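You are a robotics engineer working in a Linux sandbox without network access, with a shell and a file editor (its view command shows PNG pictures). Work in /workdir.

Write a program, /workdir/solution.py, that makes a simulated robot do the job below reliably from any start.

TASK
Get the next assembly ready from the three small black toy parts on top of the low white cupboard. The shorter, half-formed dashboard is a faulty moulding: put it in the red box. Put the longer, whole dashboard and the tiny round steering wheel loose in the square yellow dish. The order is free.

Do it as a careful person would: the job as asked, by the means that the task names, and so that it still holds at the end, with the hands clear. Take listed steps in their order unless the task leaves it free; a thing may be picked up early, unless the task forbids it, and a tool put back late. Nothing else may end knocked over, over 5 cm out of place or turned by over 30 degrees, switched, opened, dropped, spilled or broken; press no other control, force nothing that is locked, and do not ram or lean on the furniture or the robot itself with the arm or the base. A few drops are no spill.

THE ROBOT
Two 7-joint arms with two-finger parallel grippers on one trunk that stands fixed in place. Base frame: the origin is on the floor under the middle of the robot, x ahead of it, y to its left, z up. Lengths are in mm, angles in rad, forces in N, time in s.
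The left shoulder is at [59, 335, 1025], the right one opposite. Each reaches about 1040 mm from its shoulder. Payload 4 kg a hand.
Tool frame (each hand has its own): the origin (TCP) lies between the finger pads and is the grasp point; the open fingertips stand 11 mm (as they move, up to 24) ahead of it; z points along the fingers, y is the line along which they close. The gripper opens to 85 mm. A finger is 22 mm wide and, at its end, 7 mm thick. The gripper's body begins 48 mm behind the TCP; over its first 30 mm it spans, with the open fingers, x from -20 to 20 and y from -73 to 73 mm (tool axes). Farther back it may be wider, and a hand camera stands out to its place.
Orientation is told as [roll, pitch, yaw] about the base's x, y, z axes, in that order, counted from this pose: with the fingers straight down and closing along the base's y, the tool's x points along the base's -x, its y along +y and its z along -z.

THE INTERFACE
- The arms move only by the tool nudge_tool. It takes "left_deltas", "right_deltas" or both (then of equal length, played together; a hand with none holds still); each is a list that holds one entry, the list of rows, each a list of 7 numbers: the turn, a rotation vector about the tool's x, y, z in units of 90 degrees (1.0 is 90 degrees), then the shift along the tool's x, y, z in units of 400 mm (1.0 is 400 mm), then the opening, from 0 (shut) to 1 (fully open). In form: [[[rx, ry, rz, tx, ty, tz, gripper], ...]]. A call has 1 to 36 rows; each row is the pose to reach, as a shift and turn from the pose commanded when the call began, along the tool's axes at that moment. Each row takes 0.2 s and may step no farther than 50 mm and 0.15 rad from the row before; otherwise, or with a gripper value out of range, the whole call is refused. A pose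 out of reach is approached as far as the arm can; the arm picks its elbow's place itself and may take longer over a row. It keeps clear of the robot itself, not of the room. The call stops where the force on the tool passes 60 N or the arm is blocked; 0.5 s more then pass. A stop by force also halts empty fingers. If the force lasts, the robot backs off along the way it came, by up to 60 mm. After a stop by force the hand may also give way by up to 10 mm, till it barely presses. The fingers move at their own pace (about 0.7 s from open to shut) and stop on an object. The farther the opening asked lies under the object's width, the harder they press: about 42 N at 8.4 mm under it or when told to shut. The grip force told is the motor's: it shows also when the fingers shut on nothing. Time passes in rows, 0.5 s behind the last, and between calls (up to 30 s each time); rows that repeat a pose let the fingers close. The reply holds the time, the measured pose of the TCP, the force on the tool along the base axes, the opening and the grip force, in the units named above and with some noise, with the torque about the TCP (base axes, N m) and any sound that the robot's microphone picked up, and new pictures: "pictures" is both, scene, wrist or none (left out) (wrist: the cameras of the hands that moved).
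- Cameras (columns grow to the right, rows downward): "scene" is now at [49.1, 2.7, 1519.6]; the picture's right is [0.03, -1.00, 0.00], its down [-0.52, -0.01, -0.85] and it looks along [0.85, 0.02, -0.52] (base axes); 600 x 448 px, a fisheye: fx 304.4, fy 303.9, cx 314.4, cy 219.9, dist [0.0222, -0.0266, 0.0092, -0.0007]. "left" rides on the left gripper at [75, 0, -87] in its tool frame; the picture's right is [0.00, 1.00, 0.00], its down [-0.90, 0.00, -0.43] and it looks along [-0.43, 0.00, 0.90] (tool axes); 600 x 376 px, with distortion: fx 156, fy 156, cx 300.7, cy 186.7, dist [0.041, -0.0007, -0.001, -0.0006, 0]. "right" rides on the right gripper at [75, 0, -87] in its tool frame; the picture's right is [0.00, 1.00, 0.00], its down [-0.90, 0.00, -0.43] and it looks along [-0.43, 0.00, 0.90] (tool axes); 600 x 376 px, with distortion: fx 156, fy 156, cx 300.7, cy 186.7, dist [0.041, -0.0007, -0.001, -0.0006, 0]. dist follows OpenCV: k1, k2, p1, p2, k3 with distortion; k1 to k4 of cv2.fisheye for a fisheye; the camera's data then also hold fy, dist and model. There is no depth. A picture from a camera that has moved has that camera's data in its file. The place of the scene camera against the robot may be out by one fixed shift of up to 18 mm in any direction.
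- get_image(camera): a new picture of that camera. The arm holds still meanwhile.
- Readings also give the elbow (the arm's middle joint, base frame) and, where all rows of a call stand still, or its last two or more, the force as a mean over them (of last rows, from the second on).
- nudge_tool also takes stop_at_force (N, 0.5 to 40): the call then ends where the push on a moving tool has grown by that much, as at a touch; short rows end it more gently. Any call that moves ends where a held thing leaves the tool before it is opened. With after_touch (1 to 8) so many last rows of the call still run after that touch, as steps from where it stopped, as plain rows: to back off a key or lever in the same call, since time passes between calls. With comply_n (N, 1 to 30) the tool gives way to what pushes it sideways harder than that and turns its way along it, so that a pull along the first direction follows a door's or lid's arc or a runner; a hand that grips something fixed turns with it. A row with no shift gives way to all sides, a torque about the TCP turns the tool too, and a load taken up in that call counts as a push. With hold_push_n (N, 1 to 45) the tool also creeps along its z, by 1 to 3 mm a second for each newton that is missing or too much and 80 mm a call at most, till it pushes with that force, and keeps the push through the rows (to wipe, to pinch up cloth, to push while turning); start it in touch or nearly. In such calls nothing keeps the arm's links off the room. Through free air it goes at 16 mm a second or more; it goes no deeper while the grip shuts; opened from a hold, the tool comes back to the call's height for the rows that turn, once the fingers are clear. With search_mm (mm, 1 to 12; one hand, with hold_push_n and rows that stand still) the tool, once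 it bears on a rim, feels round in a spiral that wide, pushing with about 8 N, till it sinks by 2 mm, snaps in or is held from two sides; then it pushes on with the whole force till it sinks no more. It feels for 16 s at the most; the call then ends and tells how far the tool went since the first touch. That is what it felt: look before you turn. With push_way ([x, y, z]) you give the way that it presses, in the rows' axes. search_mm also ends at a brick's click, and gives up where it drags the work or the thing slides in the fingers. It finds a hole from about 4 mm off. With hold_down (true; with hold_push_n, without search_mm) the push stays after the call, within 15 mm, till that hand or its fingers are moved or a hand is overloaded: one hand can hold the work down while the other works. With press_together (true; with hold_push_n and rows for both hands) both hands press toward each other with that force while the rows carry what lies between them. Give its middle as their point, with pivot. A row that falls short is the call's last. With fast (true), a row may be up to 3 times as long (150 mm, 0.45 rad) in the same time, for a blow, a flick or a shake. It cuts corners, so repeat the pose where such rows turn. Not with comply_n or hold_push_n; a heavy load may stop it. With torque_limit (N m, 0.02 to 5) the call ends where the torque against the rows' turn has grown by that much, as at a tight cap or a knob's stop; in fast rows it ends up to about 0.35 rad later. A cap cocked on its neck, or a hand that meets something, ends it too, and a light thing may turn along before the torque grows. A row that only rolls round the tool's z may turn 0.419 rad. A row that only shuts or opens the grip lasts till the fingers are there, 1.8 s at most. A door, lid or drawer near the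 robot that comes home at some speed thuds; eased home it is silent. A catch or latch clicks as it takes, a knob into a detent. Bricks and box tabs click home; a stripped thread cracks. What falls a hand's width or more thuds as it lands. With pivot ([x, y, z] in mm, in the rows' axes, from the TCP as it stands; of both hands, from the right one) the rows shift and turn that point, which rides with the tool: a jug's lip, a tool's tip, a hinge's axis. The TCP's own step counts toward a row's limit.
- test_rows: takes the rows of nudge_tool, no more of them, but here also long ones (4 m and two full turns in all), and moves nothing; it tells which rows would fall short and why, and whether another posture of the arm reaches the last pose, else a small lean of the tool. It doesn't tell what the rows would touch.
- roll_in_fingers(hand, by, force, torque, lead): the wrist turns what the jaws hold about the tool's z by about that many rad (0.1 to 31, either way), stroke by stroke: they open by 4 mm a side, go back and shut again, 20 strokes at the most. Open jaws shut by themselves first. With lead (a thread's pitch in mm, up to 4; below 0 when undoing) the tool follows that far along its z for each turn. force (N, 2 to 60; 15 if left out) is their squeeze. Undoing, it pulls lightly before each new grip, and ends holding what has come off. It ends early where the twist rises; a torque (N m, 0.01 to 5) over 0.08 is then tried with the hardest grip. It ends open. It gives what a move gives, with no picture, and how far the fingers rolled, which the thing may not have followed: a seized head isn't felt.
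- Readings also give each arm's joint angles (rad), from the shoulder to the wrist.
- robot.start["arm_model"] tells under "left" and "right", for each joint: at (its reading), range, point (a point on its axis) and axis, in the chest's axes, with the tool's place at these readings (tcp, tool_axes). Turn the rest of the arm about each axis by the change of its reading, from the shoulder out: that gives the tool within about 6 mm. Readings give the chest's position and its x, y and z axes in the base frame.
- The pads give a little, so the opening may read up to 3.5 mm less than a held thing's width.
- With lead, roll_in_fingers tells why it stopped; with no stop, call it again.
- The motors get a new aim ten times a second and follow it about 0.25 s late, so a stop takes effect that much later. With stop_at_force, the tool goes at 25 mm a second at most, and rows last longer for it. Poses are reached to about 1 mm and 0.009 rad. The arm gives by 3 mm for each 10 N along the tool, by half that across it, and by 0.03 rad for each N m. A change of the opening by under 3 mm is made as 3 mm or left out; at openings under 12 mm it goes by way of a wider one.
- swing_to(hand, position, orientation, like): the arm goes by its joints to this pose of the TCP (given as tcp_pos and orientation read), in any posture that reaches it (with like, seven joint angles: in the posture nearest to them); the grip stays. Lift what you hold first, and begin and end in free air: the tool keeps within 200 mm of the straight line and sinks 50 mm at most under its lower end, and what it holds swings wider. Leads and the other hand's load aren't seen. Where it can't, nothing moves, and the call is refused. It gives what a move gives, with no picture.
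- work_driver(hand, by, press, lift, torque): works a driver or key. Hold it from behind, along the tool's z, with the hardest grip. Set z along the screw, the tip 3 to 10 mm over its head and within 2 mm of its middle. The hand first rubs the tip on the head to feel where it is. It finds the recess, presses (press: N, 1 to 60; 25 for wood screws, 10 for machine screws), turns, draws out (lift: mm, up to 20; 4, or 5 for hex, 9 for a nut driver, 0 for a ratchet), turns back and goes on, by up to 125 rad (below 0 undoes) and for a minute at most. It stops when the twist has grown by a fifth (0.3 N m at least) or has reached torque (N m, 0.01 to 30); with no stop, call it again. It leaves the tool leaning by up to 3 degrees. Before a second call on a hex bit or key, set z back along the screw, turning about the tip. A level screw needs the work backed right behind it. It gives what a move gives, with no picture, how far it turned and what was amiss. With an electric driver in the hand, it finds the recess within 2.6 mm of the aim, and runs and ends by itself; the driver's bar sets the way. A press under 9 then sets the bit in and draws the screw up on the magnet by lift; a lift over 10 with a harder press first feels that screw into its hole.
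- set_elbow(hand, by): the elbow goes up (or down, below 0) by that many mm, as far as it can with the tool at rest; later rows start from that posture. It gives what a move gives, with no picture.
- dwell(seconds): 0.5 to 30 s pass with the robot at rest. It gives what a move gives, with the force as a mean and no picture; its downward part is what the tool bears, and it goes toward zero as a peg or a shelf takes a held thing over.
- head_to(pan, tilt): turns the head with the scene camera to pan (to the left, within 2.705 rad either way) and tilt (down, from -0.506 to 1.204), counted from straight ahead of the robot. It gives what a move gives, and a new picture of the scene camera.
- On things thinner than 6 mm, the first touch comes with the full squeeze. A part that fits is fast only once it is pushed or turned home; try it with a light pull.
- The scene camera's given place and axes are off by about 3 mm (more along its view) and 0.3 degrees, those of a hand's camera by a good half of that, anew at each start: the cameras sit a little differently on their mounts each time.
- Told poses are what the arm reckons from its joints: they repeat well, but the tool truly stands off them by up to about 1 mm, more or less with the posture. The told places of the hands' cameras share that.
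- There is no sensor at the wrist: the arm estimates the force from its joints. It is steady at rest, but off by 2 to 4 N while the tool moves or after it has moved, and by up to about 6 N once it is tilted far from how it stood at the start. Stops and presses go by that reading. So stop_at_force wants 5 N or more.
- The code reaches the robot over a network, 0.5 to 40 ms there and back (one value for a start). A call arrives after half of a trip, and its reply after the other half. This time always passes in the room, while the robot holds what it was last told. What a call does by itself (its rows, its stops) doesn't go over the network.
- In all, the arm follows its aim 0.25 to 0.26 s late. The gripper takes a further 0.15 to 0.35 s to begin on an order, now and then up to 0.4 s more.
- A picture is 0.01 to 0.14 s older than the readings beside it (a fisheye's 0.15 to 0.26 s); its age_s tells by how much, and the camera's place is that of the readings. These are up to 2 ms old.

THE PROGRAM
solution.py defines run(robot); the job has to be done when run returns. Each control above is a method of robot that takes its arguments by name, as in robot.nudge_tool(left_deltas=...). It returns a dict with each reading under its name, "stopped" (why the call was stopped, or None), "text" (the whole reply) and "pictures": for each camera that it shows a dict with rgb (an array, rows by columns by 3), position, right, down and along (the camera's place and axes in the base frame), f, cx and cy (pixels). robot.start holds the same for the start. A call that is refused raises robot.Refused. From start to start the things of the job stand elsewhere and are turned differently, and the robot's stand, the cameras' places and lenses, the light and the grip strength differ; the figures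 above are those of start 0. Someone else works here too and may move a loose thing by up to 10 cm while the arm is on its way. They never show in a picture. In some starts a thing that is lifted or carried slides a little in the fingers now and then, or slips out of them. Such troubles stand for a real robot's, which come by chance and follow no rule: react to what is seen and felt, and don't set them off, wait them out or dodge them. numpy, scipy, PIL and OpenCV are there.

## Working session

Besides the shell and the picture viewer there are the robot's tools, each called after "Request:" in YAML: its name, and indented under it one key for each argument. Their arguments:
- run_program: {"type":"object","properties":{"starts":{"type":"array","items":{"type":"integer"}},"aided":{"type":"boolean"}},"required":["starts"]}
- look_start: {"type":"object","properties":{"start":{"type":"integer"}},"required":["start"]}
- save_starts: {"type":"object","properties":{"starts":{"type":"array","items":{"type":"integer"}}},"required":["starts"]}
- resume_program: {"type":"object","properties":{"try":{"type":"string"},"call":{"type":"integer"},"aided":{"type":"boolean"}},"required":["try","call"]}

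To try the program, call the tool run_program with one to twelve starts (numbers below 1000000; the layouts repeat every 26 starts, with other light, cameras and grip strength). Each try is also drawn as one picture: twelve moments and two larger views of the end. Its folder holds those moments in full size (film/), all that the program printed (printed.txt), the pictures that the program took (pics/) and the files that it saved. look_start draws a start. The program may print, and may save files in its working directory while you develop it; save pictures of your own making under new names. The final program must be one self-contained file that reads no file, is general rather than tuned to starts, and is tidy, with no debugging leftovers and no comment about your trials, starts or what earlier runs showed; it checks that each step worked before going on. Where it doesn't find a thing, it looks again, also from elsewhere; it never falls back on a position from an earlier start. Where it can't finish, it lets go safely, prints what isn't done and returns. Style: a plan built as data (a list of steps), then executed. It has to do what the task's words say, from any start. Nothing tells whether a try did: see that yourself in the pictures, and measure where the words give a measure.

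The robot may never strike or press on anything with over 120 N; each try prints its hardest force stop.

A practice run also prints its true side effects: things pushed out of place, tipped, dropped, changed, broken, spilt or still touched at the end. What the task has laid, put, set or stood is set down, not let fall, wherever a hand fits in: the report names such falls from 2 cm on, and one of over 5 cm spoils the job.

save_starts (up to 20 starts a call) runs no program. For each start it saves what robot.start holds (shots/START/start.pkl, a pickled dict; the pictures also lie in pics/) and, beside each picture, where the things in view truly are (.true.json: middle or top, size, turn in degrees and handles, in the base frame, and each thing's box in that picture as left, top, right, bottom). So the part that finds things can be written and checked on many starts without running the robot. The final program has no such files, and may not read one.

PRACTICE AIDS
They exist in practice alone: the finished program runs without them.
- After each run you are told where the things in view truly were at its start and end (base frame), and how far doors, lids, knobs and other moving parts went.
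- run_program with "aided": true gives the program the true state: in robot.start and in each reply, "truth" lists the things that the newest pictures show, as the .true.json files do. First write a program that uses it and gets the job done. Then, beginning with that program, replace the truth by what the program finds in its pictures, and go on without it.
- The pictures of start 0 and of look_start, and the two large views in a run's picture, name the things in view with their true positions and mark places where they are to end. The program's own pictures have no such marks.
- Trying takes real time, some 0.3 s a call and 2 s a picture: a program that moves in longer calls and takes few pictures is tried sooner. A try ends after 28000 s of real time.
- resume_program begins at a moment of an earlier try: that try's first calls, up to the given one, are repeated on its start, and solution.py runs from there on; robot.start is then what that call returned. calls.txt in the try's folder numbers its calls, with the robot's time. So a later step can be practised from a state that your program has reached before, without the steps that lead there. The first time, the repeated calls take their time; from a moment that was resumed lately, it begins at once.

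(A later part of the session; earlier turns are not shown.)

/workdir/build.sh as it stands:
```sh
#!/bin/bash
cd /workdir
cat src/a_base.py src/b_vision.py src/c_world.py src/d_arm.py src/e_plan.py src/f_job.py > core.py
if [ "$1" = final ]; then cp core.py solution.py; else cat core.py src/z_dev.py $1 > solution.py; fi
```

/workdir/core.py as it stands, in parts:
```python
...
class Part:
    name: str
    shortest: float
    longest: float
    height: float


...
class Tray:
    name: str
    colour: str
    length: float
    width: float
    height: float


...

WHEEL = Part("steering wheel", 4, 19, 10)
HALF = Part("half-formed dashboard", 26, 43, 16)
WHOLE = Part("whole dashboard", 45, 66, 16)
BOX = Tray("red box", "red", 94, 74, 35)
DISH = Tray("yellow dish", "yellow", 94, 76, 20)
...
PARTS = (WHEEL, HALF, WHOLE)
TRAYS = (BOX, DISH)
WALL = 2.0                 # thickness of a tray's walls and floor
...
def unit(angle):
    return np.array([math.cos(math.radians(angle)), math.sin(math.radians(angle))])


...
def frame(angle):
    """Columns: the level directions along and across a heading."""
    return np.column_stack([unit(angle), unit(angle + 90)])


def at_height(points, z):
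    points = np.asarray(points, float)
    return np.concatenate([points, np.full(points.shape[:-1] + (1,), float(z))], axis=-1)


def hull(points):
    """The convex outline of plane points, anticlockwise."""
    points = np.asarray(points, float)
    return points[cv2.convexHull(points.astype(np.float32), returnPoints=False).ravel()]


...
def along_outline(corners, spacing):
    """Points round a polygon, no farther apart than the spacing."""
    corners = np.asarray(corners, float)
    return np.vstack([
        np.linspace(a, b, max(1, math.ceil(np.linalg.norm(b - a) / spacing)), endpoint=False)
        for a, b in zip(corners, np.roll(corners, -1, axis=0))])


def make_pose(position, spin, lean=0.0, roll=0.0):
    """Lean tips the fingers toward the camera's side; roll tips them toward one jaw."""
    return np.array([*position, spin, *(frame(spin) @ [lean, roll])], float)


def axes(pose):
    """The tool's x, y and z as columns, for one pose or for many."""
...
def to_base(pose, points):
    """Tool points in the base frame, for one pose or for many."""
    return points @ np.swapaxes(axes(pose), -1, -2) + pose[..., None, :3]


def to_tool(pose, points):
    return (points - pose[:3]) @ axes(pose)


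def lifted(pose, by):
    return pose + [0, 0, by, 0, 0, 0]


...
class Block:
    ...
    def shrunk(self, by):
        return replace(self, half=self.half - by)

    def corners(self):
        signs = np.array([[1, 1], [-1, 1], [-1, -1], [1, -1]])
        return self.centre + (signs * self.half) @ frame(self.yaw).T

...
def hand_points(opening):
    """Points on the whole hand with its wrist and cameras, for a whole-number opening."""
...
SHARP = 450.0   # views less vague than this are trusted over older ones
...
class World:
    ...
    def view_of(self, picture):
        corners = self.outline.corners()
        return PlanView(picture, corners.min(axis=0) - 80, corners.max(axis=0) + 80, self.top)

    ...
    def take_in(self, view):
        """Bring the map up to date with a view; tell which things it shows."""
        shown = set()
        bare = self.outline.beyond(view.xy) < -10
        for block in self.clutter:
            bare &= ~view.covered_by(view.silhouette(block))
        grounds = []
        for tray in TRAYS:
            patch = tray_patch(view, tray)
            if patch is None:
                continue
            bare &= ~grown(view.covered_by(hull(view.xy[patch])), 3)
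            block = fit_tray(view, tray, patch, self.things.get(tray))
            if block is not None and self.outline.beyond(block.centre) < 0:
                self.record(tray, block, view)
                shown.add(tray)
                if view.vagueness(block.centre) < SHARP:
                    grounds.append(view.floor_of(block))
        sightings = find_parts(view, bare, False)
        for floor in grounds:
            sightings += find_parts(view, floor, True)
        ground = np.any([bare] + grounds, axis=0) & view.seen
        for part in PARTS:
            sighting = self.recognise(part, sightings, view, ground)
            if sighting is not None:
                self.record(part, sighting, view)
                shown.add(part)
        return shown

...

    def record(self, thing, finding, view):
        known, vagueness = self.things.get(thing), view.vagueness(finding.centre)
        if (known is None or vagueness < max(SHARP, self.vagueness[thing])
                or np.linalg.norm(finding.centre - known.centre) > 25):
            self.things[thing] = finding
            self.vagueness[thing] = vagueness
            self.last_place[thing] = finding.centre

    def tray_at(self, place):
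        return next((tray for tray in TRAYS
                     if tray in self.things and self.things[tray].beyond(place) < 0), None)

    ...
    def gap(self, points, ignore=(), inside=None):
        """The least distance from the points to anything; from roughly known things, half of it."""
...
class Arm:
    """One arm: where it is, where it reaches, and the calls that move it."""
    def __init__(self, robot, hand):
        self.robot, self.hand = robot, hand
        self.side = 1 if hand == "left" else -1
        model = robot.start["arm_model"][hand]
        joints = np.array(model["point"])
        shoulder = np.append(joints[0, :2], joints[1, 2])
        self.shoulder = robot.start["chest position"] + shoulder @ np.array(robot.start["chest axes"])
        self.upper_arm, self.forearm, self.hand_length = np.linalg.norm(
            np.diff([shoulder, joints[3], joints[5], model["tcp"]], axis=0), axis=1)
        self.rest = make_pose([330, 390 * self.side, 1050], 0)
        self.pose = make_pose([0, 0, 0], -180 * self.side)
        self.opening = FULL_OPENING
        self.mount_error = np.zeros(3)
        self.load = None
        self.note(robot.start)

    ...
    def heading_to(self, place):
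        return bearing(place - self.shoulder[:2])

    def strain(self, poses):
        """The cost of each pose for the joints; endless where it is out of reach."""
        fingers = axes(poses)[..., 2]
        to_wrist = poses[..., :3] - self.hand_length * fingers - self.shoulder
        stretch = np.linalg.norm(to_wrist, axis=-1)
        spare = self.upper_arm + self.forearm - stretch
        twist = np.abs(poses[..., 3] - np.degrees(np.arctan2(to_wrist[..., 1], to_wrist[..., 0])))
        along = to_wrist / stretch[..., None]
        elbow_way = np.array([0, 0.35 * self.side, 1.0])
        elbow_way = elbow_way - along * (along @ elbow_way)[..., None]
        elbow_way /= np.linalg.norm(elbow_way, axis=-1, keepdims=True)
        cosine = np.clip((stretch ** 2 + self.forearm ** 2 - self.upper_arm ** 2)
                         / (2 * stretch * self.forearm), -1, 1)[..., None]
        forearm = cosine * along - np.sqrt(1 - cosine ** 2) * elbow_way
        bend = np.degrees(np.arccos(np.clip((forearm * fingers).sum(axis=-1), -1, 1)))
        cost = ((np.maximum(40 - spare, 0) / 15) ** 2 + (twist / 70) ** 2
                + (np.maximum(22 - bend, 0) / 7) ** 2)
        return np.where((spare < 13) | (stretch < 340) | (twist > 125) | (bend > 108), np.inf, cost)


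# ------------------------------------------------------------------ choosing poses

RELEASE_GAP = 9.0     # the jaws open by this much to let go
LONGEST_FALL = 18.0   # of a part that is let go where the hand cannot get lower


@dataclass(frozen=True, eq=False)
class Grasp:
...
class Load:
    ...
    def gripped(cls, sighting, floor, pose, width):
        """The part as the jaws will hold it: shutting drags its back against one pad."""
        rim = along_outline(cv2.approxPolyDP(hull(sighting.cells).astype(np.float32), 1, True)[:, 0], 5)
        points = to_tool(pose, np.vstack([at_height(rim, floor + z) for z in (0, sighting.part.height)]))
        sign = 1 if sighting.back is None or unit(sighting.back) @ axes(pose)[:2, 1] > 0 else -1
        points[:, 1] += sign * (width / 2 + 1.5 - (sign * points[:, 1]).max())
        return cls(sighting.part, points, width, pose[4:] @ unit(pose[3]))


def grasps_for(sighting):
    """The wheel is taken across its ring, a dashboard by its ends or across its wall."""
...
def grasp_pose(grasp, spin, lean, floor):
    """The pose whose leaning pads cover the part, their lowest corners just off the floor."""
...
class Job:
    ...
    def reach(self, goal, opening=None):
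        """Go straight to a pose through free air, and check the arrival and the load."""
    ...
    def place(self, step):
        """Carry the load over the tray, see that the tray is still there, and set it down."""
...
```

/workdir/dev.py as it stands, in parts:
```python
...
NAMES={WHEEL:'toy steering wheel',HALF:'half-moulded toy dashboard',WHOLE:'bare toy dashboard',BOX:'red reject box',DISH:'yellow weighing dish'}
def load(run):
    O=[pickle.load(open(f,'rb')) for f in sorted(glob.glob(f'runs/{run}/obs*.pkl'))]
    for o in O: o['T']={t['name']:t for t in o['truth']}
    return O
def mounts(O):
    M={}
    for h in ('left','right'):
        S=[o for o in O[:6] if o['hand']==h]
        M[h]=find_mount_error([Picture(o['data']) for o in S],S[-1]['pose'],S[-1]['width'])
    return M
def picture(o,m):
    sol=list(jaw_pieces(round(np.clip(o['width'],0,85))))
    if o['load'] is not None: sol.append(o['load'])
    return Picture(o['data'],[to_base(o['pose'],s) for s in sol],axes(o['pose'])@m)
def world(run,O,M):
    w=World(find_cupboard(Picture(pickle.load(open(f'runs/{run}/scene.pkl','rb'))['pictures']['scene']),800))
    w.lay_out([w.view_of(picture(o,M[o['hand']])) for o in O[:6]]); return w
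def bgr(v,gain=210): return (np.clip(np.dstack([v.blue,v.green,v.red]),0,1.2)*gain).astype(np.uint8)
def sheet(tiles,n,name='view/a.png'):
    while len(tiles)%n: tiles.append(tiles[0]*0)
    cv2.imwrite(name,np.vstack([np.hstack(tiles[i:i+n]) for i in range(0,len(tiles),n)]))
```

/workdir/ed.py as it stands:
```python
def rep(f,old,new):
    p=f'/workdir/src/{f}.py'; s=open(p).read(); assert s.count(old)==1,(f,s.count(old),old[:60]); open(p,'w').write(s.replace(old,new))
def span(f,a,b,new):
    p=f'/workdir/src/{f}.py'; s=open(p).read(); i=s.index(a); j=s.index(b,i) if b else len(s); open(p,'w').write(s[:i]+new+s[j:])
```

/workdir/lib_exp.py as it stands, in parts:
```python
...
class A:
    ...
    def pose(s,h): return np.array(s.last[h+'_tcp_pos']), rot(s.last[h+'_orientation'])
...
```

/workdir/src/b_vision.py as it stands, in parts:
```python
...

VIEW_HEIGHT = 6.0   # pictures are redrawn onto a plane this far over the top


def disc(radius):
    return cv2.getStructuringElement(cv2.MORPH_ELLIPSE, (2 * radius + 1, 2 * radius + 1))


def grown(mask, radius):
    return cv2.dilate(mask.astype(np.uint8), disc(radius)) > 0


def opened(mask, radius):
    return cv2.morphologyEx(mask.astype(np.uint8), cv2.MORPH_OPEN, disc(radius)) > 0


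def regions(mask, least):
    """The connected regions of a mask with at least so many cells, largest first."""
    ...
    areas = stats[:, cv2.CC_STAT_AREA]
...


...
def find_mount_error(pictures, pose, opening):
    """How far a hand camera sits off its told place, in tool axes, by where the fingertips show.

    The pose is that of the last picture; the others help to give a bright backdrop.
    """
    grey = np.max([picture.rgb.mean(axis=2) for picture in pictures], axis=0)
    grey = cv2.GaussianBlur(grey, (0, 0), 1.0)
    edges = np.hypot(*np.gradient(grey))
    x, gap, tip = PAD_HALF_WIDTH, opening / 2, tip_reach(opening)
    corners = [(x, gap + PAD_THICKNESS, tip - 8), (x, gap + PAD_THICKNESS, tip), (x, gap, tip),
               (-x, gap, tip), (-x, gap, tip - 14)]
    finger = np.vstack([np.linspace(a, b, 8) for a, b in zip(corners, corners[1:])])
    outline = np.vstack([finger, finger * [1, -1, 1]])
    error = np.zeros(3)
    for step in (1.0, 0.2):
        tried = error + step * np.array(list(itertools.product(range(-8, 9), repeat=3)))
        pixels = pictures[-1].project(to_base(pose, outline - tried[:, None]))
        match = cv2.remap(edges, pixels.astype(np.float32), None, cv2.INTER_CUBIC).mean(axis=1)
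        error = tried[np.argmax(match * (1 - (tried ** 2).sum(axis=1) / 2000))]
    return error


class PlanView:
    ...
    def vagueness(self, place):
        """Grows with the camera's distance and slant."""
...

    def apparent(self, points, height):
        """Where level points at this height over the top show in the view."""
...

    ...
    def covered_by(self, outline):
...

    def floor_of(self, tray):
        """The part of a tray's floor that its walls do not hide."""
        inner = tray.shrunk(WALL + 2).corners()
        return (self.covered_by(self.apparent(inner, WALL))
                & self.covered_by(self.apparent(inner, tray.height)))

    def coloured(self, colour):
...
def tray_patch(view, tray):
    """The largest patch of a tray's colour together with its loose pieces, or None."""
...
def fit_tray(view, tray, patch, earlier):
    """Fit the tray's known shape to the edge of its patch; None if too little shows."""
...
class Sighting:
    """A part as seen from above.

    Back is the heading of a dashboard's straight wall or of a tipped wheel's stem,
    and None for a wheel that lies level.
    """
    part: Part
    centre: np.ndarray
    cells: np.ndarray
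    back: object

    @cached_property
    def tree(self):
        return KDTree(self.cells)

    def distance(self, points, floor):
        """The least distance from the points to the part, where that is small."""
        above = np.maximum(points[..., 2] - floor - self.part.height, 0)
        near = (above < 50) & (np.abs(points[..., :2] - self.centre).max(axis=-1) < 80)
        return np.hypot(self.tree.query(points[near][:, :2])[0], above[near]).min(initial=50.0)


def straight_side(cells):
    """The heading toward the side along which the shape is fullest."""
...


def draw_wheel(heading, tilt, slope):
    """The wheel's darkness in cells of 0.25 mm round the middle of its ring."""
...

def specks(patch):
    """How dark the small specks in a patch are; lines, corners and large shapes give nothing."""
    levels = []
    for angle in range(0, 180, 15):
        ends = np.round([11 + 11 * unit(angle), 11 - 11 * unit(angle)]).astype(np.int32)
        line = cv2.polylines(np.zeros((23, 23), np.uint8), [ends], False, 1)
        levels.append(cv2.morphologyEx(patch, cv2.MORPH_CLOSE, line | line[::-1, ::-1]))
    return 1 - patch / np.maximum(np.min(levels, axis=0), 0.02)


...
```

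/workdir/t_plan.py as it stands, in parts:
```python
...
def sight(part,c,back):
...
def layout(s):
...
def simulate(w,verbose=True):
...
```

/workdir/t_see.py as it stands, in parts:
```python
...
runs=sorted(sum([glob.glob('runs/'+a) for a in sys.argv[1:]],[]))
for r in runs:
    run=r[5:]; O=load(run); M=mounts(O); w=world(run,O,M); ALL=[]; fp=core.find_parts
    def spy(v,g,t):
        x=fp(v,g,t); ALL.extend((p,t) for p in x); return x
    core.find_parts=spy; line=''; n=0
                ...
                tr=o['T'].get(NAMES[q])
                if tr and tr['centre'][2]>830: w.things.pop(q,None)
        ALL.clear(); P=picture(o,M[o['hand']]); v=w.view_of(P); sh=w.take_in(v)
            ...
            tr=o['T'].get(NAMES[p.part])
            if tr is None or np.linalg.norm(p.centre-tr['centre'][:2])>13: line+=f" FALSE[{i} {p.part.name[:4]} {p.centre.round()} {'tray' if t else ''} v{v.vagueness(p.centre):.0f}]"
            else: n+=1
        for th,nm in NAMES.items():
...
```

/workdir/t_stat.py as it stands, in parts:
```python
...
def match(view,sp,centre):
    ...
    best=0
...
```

View /workdir/view/a.png

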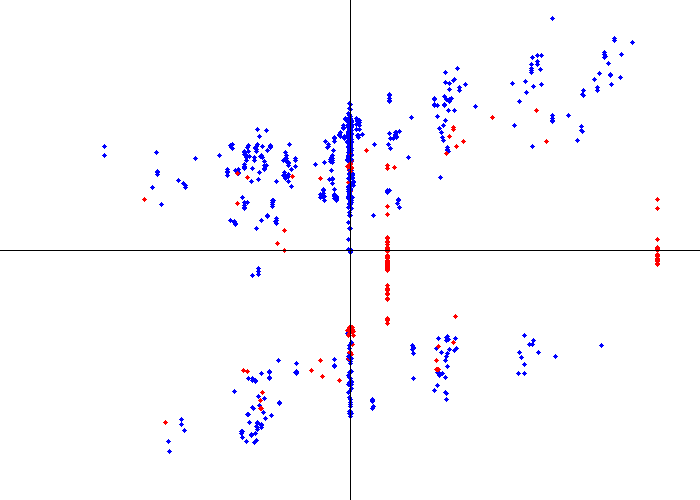

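```bash
cd /workdir && python3 - <<'E'
from ed import *
span('d_arm','    def strain',None,'''    def strain(self, poses):
        """The cost of each pose for the arm; endless where it is out of reach.

        The elbow swings out as the arm stretches and as the hand twists inward, and
        must not swing far, since the room is not known there.
        """
        fingers = axes(poses)[..., 2]
        to_wrist = poses[..., :3] - self.hand_length * fingers - self.shoulder
        stretch = np.linalg.norm(to_wrist, axis=-1)
        spare = self.upper_arm + self.forearm - stretch
        twist = self.side * (np.degrees(np.arctan2(to_wrist[..., 1], to_wrist[..., 0])) - poses[..., 3])
        swing = np.radians(np.clip((stretch - 350) / 7, 0, 35) + 0.35 * np.maximum(twist, 0))
        along = to_wrist / stretch[..., None]
        out = self.side * np.cross([0, 0, 1], along)
        out /= np.linalg.norm(out, axis=-1, keepdims=True)
        up = self.side * np.cross(along, out)
        ahead = (stretch ** 2 + self.upper_arm ** 2 - self.forearm ** 2) / (2 * stretch)
        radius = np.sqrt(np.maximum(self.upper_arm ** 2 - ahead ** 2, 0))
        elbow = (ahead[..., None] * along + (radius * np.cos(swing))[..., None] * up
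                 + (radius * np.sin(swing))[..., None] * out)
        jut = self.side * elbow[..., 1]
        bend = np.degrees(np.arccos(np.clip(((to_wrist - elbow) * fingers).sum(axis=-1) / self.forearm, -1, 1)))
        cost = ((np.maximum(40 - spare, 0) / 15) ** 2 + (twist / 70) ** 2
                + (np.maximum(25 - bend, 0) / 7) ** 2 + (np.maximum(jut - 100, 0) / 25) ** 2)
        beyond = (spare < 13) | (stretch < 340) | (np.abs(twist) > 125) | (bend > 108) | (jut > 170)
        return np.where(beyond, np.inf, cost)
''')
rep('d_arm','make_pose([330, 390 * self.side, 1050], 0)','make_pose([330, 360 * self.side, 1050], 0)')
rep('b_vision','''    return error

''','''    return error - TIP_EDGE_BIAS

''')
rep('b_vision','''VIEW_HEIGHT = 6.0   # pictures are redrawn onto a plane this far over the top
''','''VIEW_HEIGHT = 6.0                          # pictures are redrawn this far over the top
TIP_EDGE_BIAS = np.array([1.5, 0.0, 0.9])  # the fingertips show this far off their model
''')
rep('b_vision','''    back: object

''','''    back: object
    likeness: float = 1.0

''')
span('b_vision','def specks',None,'''def specks(values):
    """How dark the small specks in a picture are; lines and large shapes give nothing."""
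    levels = []
    for angle in range(0, 180, 15):
        ends = np.round([11 + 11 * unit(angle), 11 - 11 * unit(angle)]).astype(np.int32)
        line = cv2.polylines(np.zeros((23, 23), np.uint8), [ends], False, 1)
        levels.append(cv2.morphologyEx(values, cv2.MORPH_CLOSE, line | line[::-1, ::-1]))
    return np.clip(1 - values / np.maximum(np.min(levels, axis=0), 0.02), 0, 1)


def fit_wheel(view, darkness, speck):
    """Match drawings of the wheel, level and tipped, to the speck at a place."""
    slope = view.slope(speck)
    patch = cv2.getRectSubPix(darkness, (33, 33), tuple(speck - view.xy[0, 0]))
    patch = cv2.resize(patch, (66, 66), interpolation=cv2.INTER_CUBIC)
    stances = [(None, 0, 8.0)] + [(heading, 60, 5.0) for heading in range(0, 360, 15)]
    matches = []
    for (heading, tilt, ring_height), blur in itertools.product(stances, (3.5, 6.0)):
        drawing = cv2.GaussianBlur(draw_wheel(heading or 0, tilt, slope), (0, 0), blur)[::2, ::2]
        _, score, _, corner = cv2.minMaxLoc(cv2.matchTemplate(patch, drawing, cv2.TM_CCOEFF_NORMED))
        centre = speck + (np.array(corner) - 8.5) / 2 - slope * (ring_height - VIEW_HEIGHT)
        matches.append((score, centre, heading))
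    score, centre, heading = max(matches, key=lambda match: match[0])
    middle = centre if heading is None else centre + 2 * unit(heading)
    cells = middle + [radius * unit(angle) for radius in (2, 5.5) for angle in range(0, 360, 20)]
    return Sighting(WHEEL, centre, cells, heading, score)


def find_wheels(view, ground):
    """Specks on the ground that look like the wheel."""
    darkness = specks(view.red) * ground
    smooth = cv2.GaussianBlur(darkness, (0, 0), 3)
    clear = cv2.blur(ground.astype(np.float32), (13, 13)) > 0.8
    peaks = (smooth == cv2.dilate(smooth, disc(8))) & (smooth > 0.15) & clear & ~grown(~view.seen, 7)
    fits = [fit_wheel(view, darkness, speck) for speck in view.xy[peaks]
            if np.linalg.norm(view.slope(speck)) < STEEPEST]
    return [fit for fit in fits if fit.likeness > 0.82]


def dark_shapes(view, ground, tinted):
    """Shapes too large for the wheel that darken the white top or dull a tray's tinted floor."""
    if tinted:
        tint = (view.red - view.blue) / (view.red + view.blue + 0.05)
        darkness = 1 - tint / max(np.percentile(tint[ground], 70), 0.1)
        dark = darkness > 0.65
    else:
        kernel = np.ones((45, 45), np.uint8)
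        bright = cv2.erode(np.where(ground, cv2.dilate(view.red * ground, kernel), np.float32(9)), kernel)
        dark = view.red < 0.55 * bright
    return [shape for shape in regions(dark & ground, 150) if np.ptp(view.xy[shape], axis=0).max() > 17]


def measure_dashboard(view, ground, shape):
    """The dashboard that a shape is as long as; None if it is neither, or is partly hidden."""
    rim = grown(shape, 2) & ~shape
    cells = view.xy[shape]
    centre = cells.mean(axis=0)
    slope = view.slope(centre)
    if not view.seen[rim].all() or ground[rim].mean() < 0.7 or np.linalg.norm(slope) > STEEPEST:
        return None
    back = straight_side(cells)
    width, length = np.ptp(cells @ frame(back), axis=0) + 1
    length -= 7 * abs(slope @ unit(back + 90))
    if not 10 < width < 48 or len(cells) < 8 * length:
        return None
    part = min((HALF, WHOLE), key=lambda part: abs(length - part.length))
    likeness = 1 - abs(length - part.length) / 50
    return Sighting(part, centre, cells, back, likeness) if likeness > 0.78 else None


def find_parts(view, top, floors):
    """The parts that show on the bare top and on the trays' floors."""
    found, plain = [], np.zeros_like(top)
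    for ground in [top] + floors:
        if ground.sum() < 400:
            continue
        plain |= ground
        for shape in dark_shapes(view, ground, tinted=ground is not top):
            found.append(measure_dashboard(view, ground, shape))
            plain &= ~grown(shape, 3)
    return [sighting for sighting in found if sighting is not None] + find_wheels(view, plain)
''')
rep('b_vision','''TIP_EDGE_BIAS =''','''STEEPEST = 1.2                             # slope of the line of sight to a part
TIP_EDGE_BIAS =''')
rep('a_base','''    shortest: float
    longest: float
''','''    length: float
''')
rep('a_base','"steering wheel", 4, 19, 10','"steering wheel", 11, 10')
rep('a_base','"half-formed dashboard", 26, 43, 16','"half-formed dashboard", 34, 16')
rep('a_base','"whole dashboard", 45, 66, 16','"whole dashboard", 53, 16')
span('c_world','        grounds = []','    def record','''        floors = []
        for tray in TRAYS:
            patch = tray_patch(view, tray)
            if patch is None:
                continue
            bare &= ~grown(view.covered_by(hull(view.xy[patch])), 3)
            block = fit_tray(view, tray, patch, self.things.get(tray))
            if block is not None and self.outline.beyond(block.centre) < 0:
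                self.record(tray, block, view)
                shown.add(tray)
                if view.vagueness(block.centre) < SHARP:
                    floors.append(view.floor_of(block) & view.seen)
        sightings = find_parts(view, bare, floors)
        ground = np.any([bare] + floors, axis=0)
        for part in PARTS:
            sighting = self.recognise(part, sightings, view, ground)
            if sighting is not None:
                self.record(part, sighting, view)
                shown.add(part)
        return shown

    def recognise(self, part, sightings, view, ground):
        """The sighting that is this part. It counts as moved only if its place shows bare."""
        known = self.things.get(part)
        if known is not None:
            near = [sighting for sighting in sightings
                    if np.linalg.norm(sighting.centre - known.centre) < 8 + sighting.part.length / 3]
            if near:
                sightings = near
            elif (view.vagueness(known.centre) < SHARP
                  and ground[view.covered_by(hull(known.cells))].mean() > 0.9):
                del self.things[part]
            else:
                return None
        return max((sighting for sighting in sightings if sighting.part is part),
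                   key=lambda sighting: sighting.likeness, default=None)

''')
rep('c_world','bare = self.outline.beyond(view.xy) < -10','bare = view.seen & (self.outline.beyond(view.xy) < -10)')
rep('e_plan','''        rim = along_outline(cv2.approxPolyDP(hull(sighting.cells).astype(np.float32), 1, True)[:, 0], 5)
        points = to_tool(pose, np.vstack([at_height(rim, floor + z) for z in (0, sighting.part.height)]))
''','''        _, sparse = np.unique(np.floor(sighting.cells / 4), axis=0, return_index=True)
        cells = np.vstack([hull(sighting.cells), sighting.cells[sparse]])
        points = to_tool(pose, np.vstack([at_height(cells, floor + z) for z in (0, sighting.part.height)]))
''')
s=open('t_see.py').read()
s=s.replace("ALL.extend((p,t) for p in x)","ALL.extend((p,w.tray_at(p.centre)) for p in x)")
s=s.replace("if tr is None or np.linalg.norm(p.centre-tr['centre'][:2])>13:","if tr is None: continue\n            if np.linalg.norm(p.centre-tr['centre'][:2])>13:")
s=s.replace("else: n+=1","else: n+=1; LK[p.part].append(p.likeness)").replace("for r in runs:","LK={p:[] for p in PARTS}\nfor r in runs:").replace("O=load(run);","O=load(run)[:45];")
s+="for p in PARTS: print(p.name,np.percentile(LK[p],[0,2,10,50]).round(2))\n"
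s=s.replace("if tr and tr['centre'][2]>830:","if (tr and tr['centre'][2]>830) or (q is WHEEL and len(o['load'])<110 and np.ptp(o['load'],axis=0).max()<20):")
open('t_see.py','w').write(s)
E
./build.sh; python3 t_see.py '010*' '011*' | cut -c1-600
```

```text
Traceback (most recent call last):
  File "/workdir/t_see.py", line 23, in <module>
    c=np.array(tr['centre'][:2]); rad=45 if th in TRAYS else th.longest/2
                                                             ^^^^^^^^^^
AttributeError: 'Part' object has no attribute 'longest'
```

```bash
cd /workdir && sed -i 's/th.longest\/2/th.length\/2+5/' t_see.py && python3 t_see.py '010*' '011*' | cut -c1-600
```

```text
010_start0 39  MISS[13 stee v270]
010_start12 56 
010_start19 63 
011_start1 38 
011_start12 37 
011_start19 38 
011_start21 73 
011_start25 32  FALSE[4 stee [ 770. -198.] tray v342] MISS[13 stee v221] MISS[19 stee v230]
011_start40 39 
011_start5 36 
011_start66 47  MISS[11 half v331] MISS[17 stee v258] MISS[22 stee v356] MISS[35 stee v254] MISS[39 stee v352]
steering wheel [0.83 0.88 0.92 0.96]
half-formed dashboard [0.84 0.87 0.92 0.97]
whole dashboard [0.83 0.85 0.91 0.97]
```

```bash
cd /workdir && cat > t_tray.py <<'E'
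from dev import *
tiles=[];t2=[]
for a in sys.argv[1:]:
    run,i,th=a.split(':'); i=int(i); th={'d':DISH,'b':BOX,'s':WHEEL,'h':HALF,'w':WHOLE}.get(th,th)
    O=load(run); M=mounts(O); w=world(run,O,M); o=O[i]
    c=np.array(eval(th) if isinstance(th,str) else next(p['T'][NAMES[th]]['centre'][:2] for p in O[i::-1] if NAMES[th] in p['T']))
    V=w.view_of(picture(o,M[o['hand']])); x,y=np.round(c-V.xy[0,0]).astype(int); sl=np.s_[y-70:y+70,x-70:x+70]
    G=[]; fw=core.find_wheels; ft=core.fit_wheel; F=[]
    core.find_wheels=lambda v,g:(G.append(g),fw(v,g))[1]; core.fit_wheel=lambda *a:(F.append(ft(*a)),F[-1])[1]
    sh=w.take_in(V); core.find_wheels=fw; core.fit_wheel=ft
    tiles.append(cv2.resize(bgr(V)[sl],None,fx=2,fy=2,interpolation=cv2.INTER_CUBIC)); d=specks(V.red)*G[0]
    print(a,[t.name[:4] for t in sh],[(p.centre.round().tolist(),round(p.likeness,2),p.back) for p in F])
    t2.append(cv2.resize((np.clip(np.dstack([G[0]*0.3,d*1.5,cv2.GaussianBlur(d,(0,0),3)>0.15]),0,1)*255).astype(np.uint8)[sl],None,fx=2,fy=2,interpolation=0))
sheet(tiles+t2,len(tiles))
E
python3 t_tray.py 010_start0:13:d 011_start25:4:b 011_start66:11:h 011_start66:17:d 011_start66:22:d
```

```text
010_start0:13:d ['whol', 'red ', 'yell', 'half'] [([588.0, 54.0], 0.78, 285)]
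011_start25:4:b ['stee', 'red ', 'half', 'whol', 'yell'] [([770.0, -198.0], 0.87, 210), ([736.0, -37.0], 0.95, 15)]
011_start66:11:h ['red ', 'yell', 'half'] []
011_start66:17:d ['whol', 'yell'] []
011_start66:22:d ['whol', 'yell'] []
```

View /workdir/view/a.png

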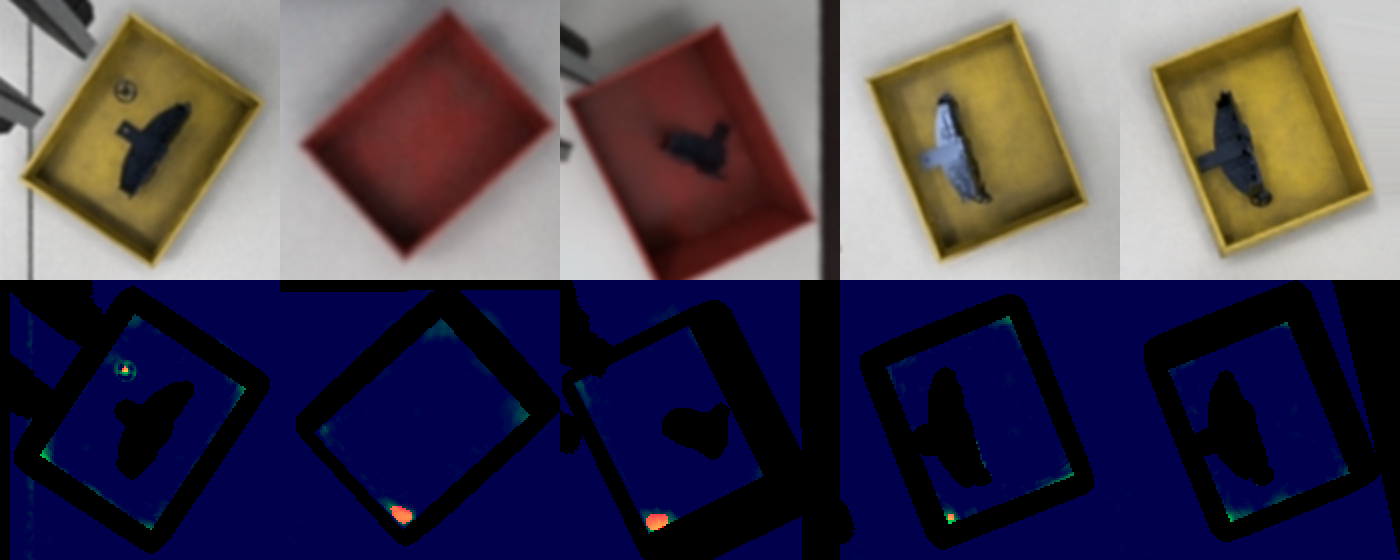

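```bash
cd /workdir && python3 - <<'E'
from ed import *
rep('b_vision','''        """The part of a tray's floor that its walls do not hide."""
        inner = tray.shrunk(WALL + 2).corners()
        return (self.covered_by(self.apparent(inner, WALL))
                & self.covered_by(self.apparent(inner, tray.height)))
''','''        """The part of a tray's floor that shows, without its shaded corners."""
        inner = tray.shrunk(WALL + 2).corners()
        return self.seen & opened(self.covered_by(self.apparent(inner, WALL))
                                  & self.covered_by(self.apparent(inner, tray.height)), 16)
''')
span('b_vision','def find_wheels','    smooth =','''def find_wheels(view, darkness, ground):
    """Specks on the ground that look like the wheel."""
''')
rep('b_vision','(13, 13)) > 0.8','(13, 13)) > 0.72')
rep('b_vision','''        dark = view.red < 0.55 * bright
''','''        sheen = (view.blue > 1.22 * view.red) & (view.red < 0.85 * bright)
        dark = (view.red < 0.55 * bright) | sheen
''')
rep('b_vision','''    """The parts that show on the bare top and on the trays' floors."""''','''    """The parts that show on the top and on the trays' floors, and where these are empty."""''')
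rep('b_vision','''    return [sighting for sighting in found if sighting is not None] + find_wheels(view, plain)
''','''    darkness = specks(view.red) * plain
    found = [sighting for sighting in found if sighting is not None]
    return found + find_wheels(view, darkness, plain), plain & ~grown(darkness > 0.2, 2)
''')
rep('c_world','floors.append(view.floor_of(block) & view.seen)','floors.append(view.floor_of(block))')
rep('c_world','''        sightings = find_parts(view, bare, floors)
        ground = np.any([bare] + floors, axis=0)
''','''        sightings, empty = find_parts(view, bare, floors)
''')
rep('c_world','self.recognise(part, sightings, view, ground)','self.recognise(part, sightings, view, empty)')
rep('c_world','def recognise(self, part, sightings, view, ground)','def recognise(self, part, sightings, view, empty)')
rep('c_world','shows bare."""','shows empty."""')
rep('c_world','ground[view.covered_by(hull(known.cells))].mean() > 0.9','empty[view.covered_by(hull(known.cells))].mean() > 0.8')
s=open('t_see.py').read().replace("for p in x); return x","for p in x[0]); return x"); open('t_see.py','w').write(s)
s=open('t_tray.py').read().replace("lambda v,g:(G.append(g),fw(v,g))","lambda v,d,g:(G.append(g),fw(v,d,g))"); open('t_tray.py','w').write(s)
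E
./build.sh; python3 t_see.py '010*' '011*' | cut -c1-400 &
cat > t_rand.py <<'E'
from t_plan import *
rng=np.random.default_rng(int(sys.argv[1])); bad=0; N=int(sys.argv[2])
for n in range(N):
    s=int(rng.integers(26)); w=layout(s)
    while True:
        p=w.outline.centre+rng.uniform([-180,-260],[90,360])
        if w.gap(at_height([p],800))>16: break
    w.things[WHEEL]=sight(WHEEL,p,None if rng.random()<0.7 else float(rng.uniform(0,360)))
    th=[BOX,DISH,HALF,WHOLE,HALF,WHOLE][rng.integers(6)]; old=w.things.pop(th); turn=rng.uniform(0,360)*(rng.random()<0.5)
    while True:
        c=old.centre+unit(rng.uniform(0,360))*rng.uniform(40,100)
        new=replace(old,centre=c) if th in TRAYS else sight(th,c,old.back+turn)
        pts=along_outline(new.corners(),8) if th in TRAYS else new.cells
        if w.gap(at_height(pts,800))>8 and w.outline.beyond(pts).max()<-15 and all(new.beyond(w.things[q].centre)>10 for q in PARTS if th in TRAYS): break
    w.things[th]=new; desc=f"{s} wheel{p.round()} {w.things[WHEEL].back and round(w.things[WHEEL].back)} moved {th.name[:4]} {c.round()} t{turn:.0f} dish{w.things[DISH].centre.round()} box{w.things[BOX].centre.round()}"
    ok,line=simulate(w)
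    if not ok: bad+=1; print(desc,[x for x in line.split('|') if 'NO' in x],flush=True)
print('bad',bad,'of',N)
E
python3 t_rand.py 1 70; wait
```

```text
13 wheel[ 803. -146.] None moved yell [652. 177.] t0 dish[652. 177.] box[803. -76.] [' stee NONE ']
1 wheel[ 778. -168.] 76 moved half [807. -14.] t299 dish[768. 214.] box[873. -97.] [' stee NONE ']
010_start0 39  MISS[13 stee v270]
010_start12 56 
010_start19 63 
011_start1 38 
011_start12 37 
011_start19 38 
011_start21 73 
011_start25 32  MISS[13 stee v221] FALSE[16 stee [ 821. -244.] tray v209] MISS[19 stee v230]
011_start40 39 
011_start5 36 
011_start66 47  MISS[11 half v331] MISS[17 stee v258] MISS[17 whol v258] MISS[22 stee v356] MISS[35 stee v254] MISS[39 stee v352]
steering wheel [0.83 0.88 0.92 0.96]
half-formed dashboard [0.84 0.87 0.92 0.97]
whole dashboard [0.83 0.85 0.91 0.97]
19 wheel[ 844. -249.] None moved red  [ 866. -135.] t17 dish[763.  41.] box[ 866. -135.] [' half NONE']
18 wheel[ 774. -147.] 78 moved yell [708. 242.] t0 dish[708. 242.] box[898.   6.] [' stee NONE ']
9 wheel[ 769. -162.] 111 moved half [778. -24.] t185 dish[808.  59.] box[947. -81.] [' stee NONE ']
17 wheel[561.  92.] 325 moved whol [ 627. -236.] t0 dish[617. 141.] box[ 894. -114.] [' stee NONE ']
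bad 6 of 70
```

```bash
cd /workdir && python3 t_tray.py 011_start66:17:d 011_start25:16:b 011_start66:11:b; cat > t_why.py <<'E'
from t_plan import *
for s,p,back,mv in ((13,(803,-146),None,(DISH,(652,177))),(1,(778,-168),76,None),(18,(774,-147),78,(DISH,(708,242))),(9,(769,-162),111,None),(17,(561,92),325,None)):
    w=layout(s); w.things[WHEEL]=sight(WHEEL,np.array(p,float),back)
    if mv: w.things[mv[0]]=replace(w.things[mv[0]],centre=np.array(mv[1],float))
    arms=[Arm(rb,'left'),Arm(rb,'right')]
    for arm in arms:
        out=[]
        for g in grasps_for(w.things[WHEEL]):
            for lean in range(0,49,8):
                f=arm.heading_to(g.place); pose=grasp_pose(g,f+(g.heading+90-f+180)%360-180,lean,800)
                if np.isfinite(arm.strain(pose)) and np.isfinite(arm.strain(lifted(pose,45))):
                    out.append((round(float(w.gap(to_base(pose,hand_points(int(g.opening))),(WHEEL,))),1),round(pose[3]),lean))
        print(s,arm.hand,sorted(out)[::-1][:5])
E
python3 t_why.py
```

```text
011_start66:17:d ['yell', 'whol'] []
011_start25:16:b ['red ', 'stee'] [([821.0, -244.0], 0.85, 210)]
011_start66:11:b ['red ', 'half', 'yell'] []
13 left [(-4.0, 0, 40), (-4.9, -30, 32), (-5.0, -15, 40), (-6.3, -30, 40), (-6.6, -60, 40)]
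13 right [(0.1, -30, 16), (-0.5, -15, 24), (-0.6, -15, 16), (-1.2, -45, 24), (-1.5, -15, 32)]
1 left []
1 right [(-14.5, 76, 16), (-16.9, 61, 16), (-19.5, 76, 24), (-21.4, 61, 24), (-24.3, 76, 32)]
18 left []
18 right [(-5.9, 78, 16), (-8.5, 63, 16), (-12.0, 78, 24), (-13.6, 63, 24), (-17.9, 78, 32)]
9 left [(0.4, -54, 40), (0.3, -69, 48), (0.2, -54, 48), (0.2, -69, 40), (0.1, -54, 32)]
9 right [(0.4, -54, 40), (0.2, -54, 48), (0.2, -54, 16), (0.1, -54, 32), (0.0, -54, 24)]
17 left [(0.3, -20, 40), (-0.1, -50, 24), (-0.2, -50, 16), (-0.4, -50, 32), (-0.5, -20, 32)]
17 right [(0.6, 145, 24), (0.5, 145, 16), (0.3, 130, 8), (0.3, -20, 40), (-0.1, -20, 48)]
```

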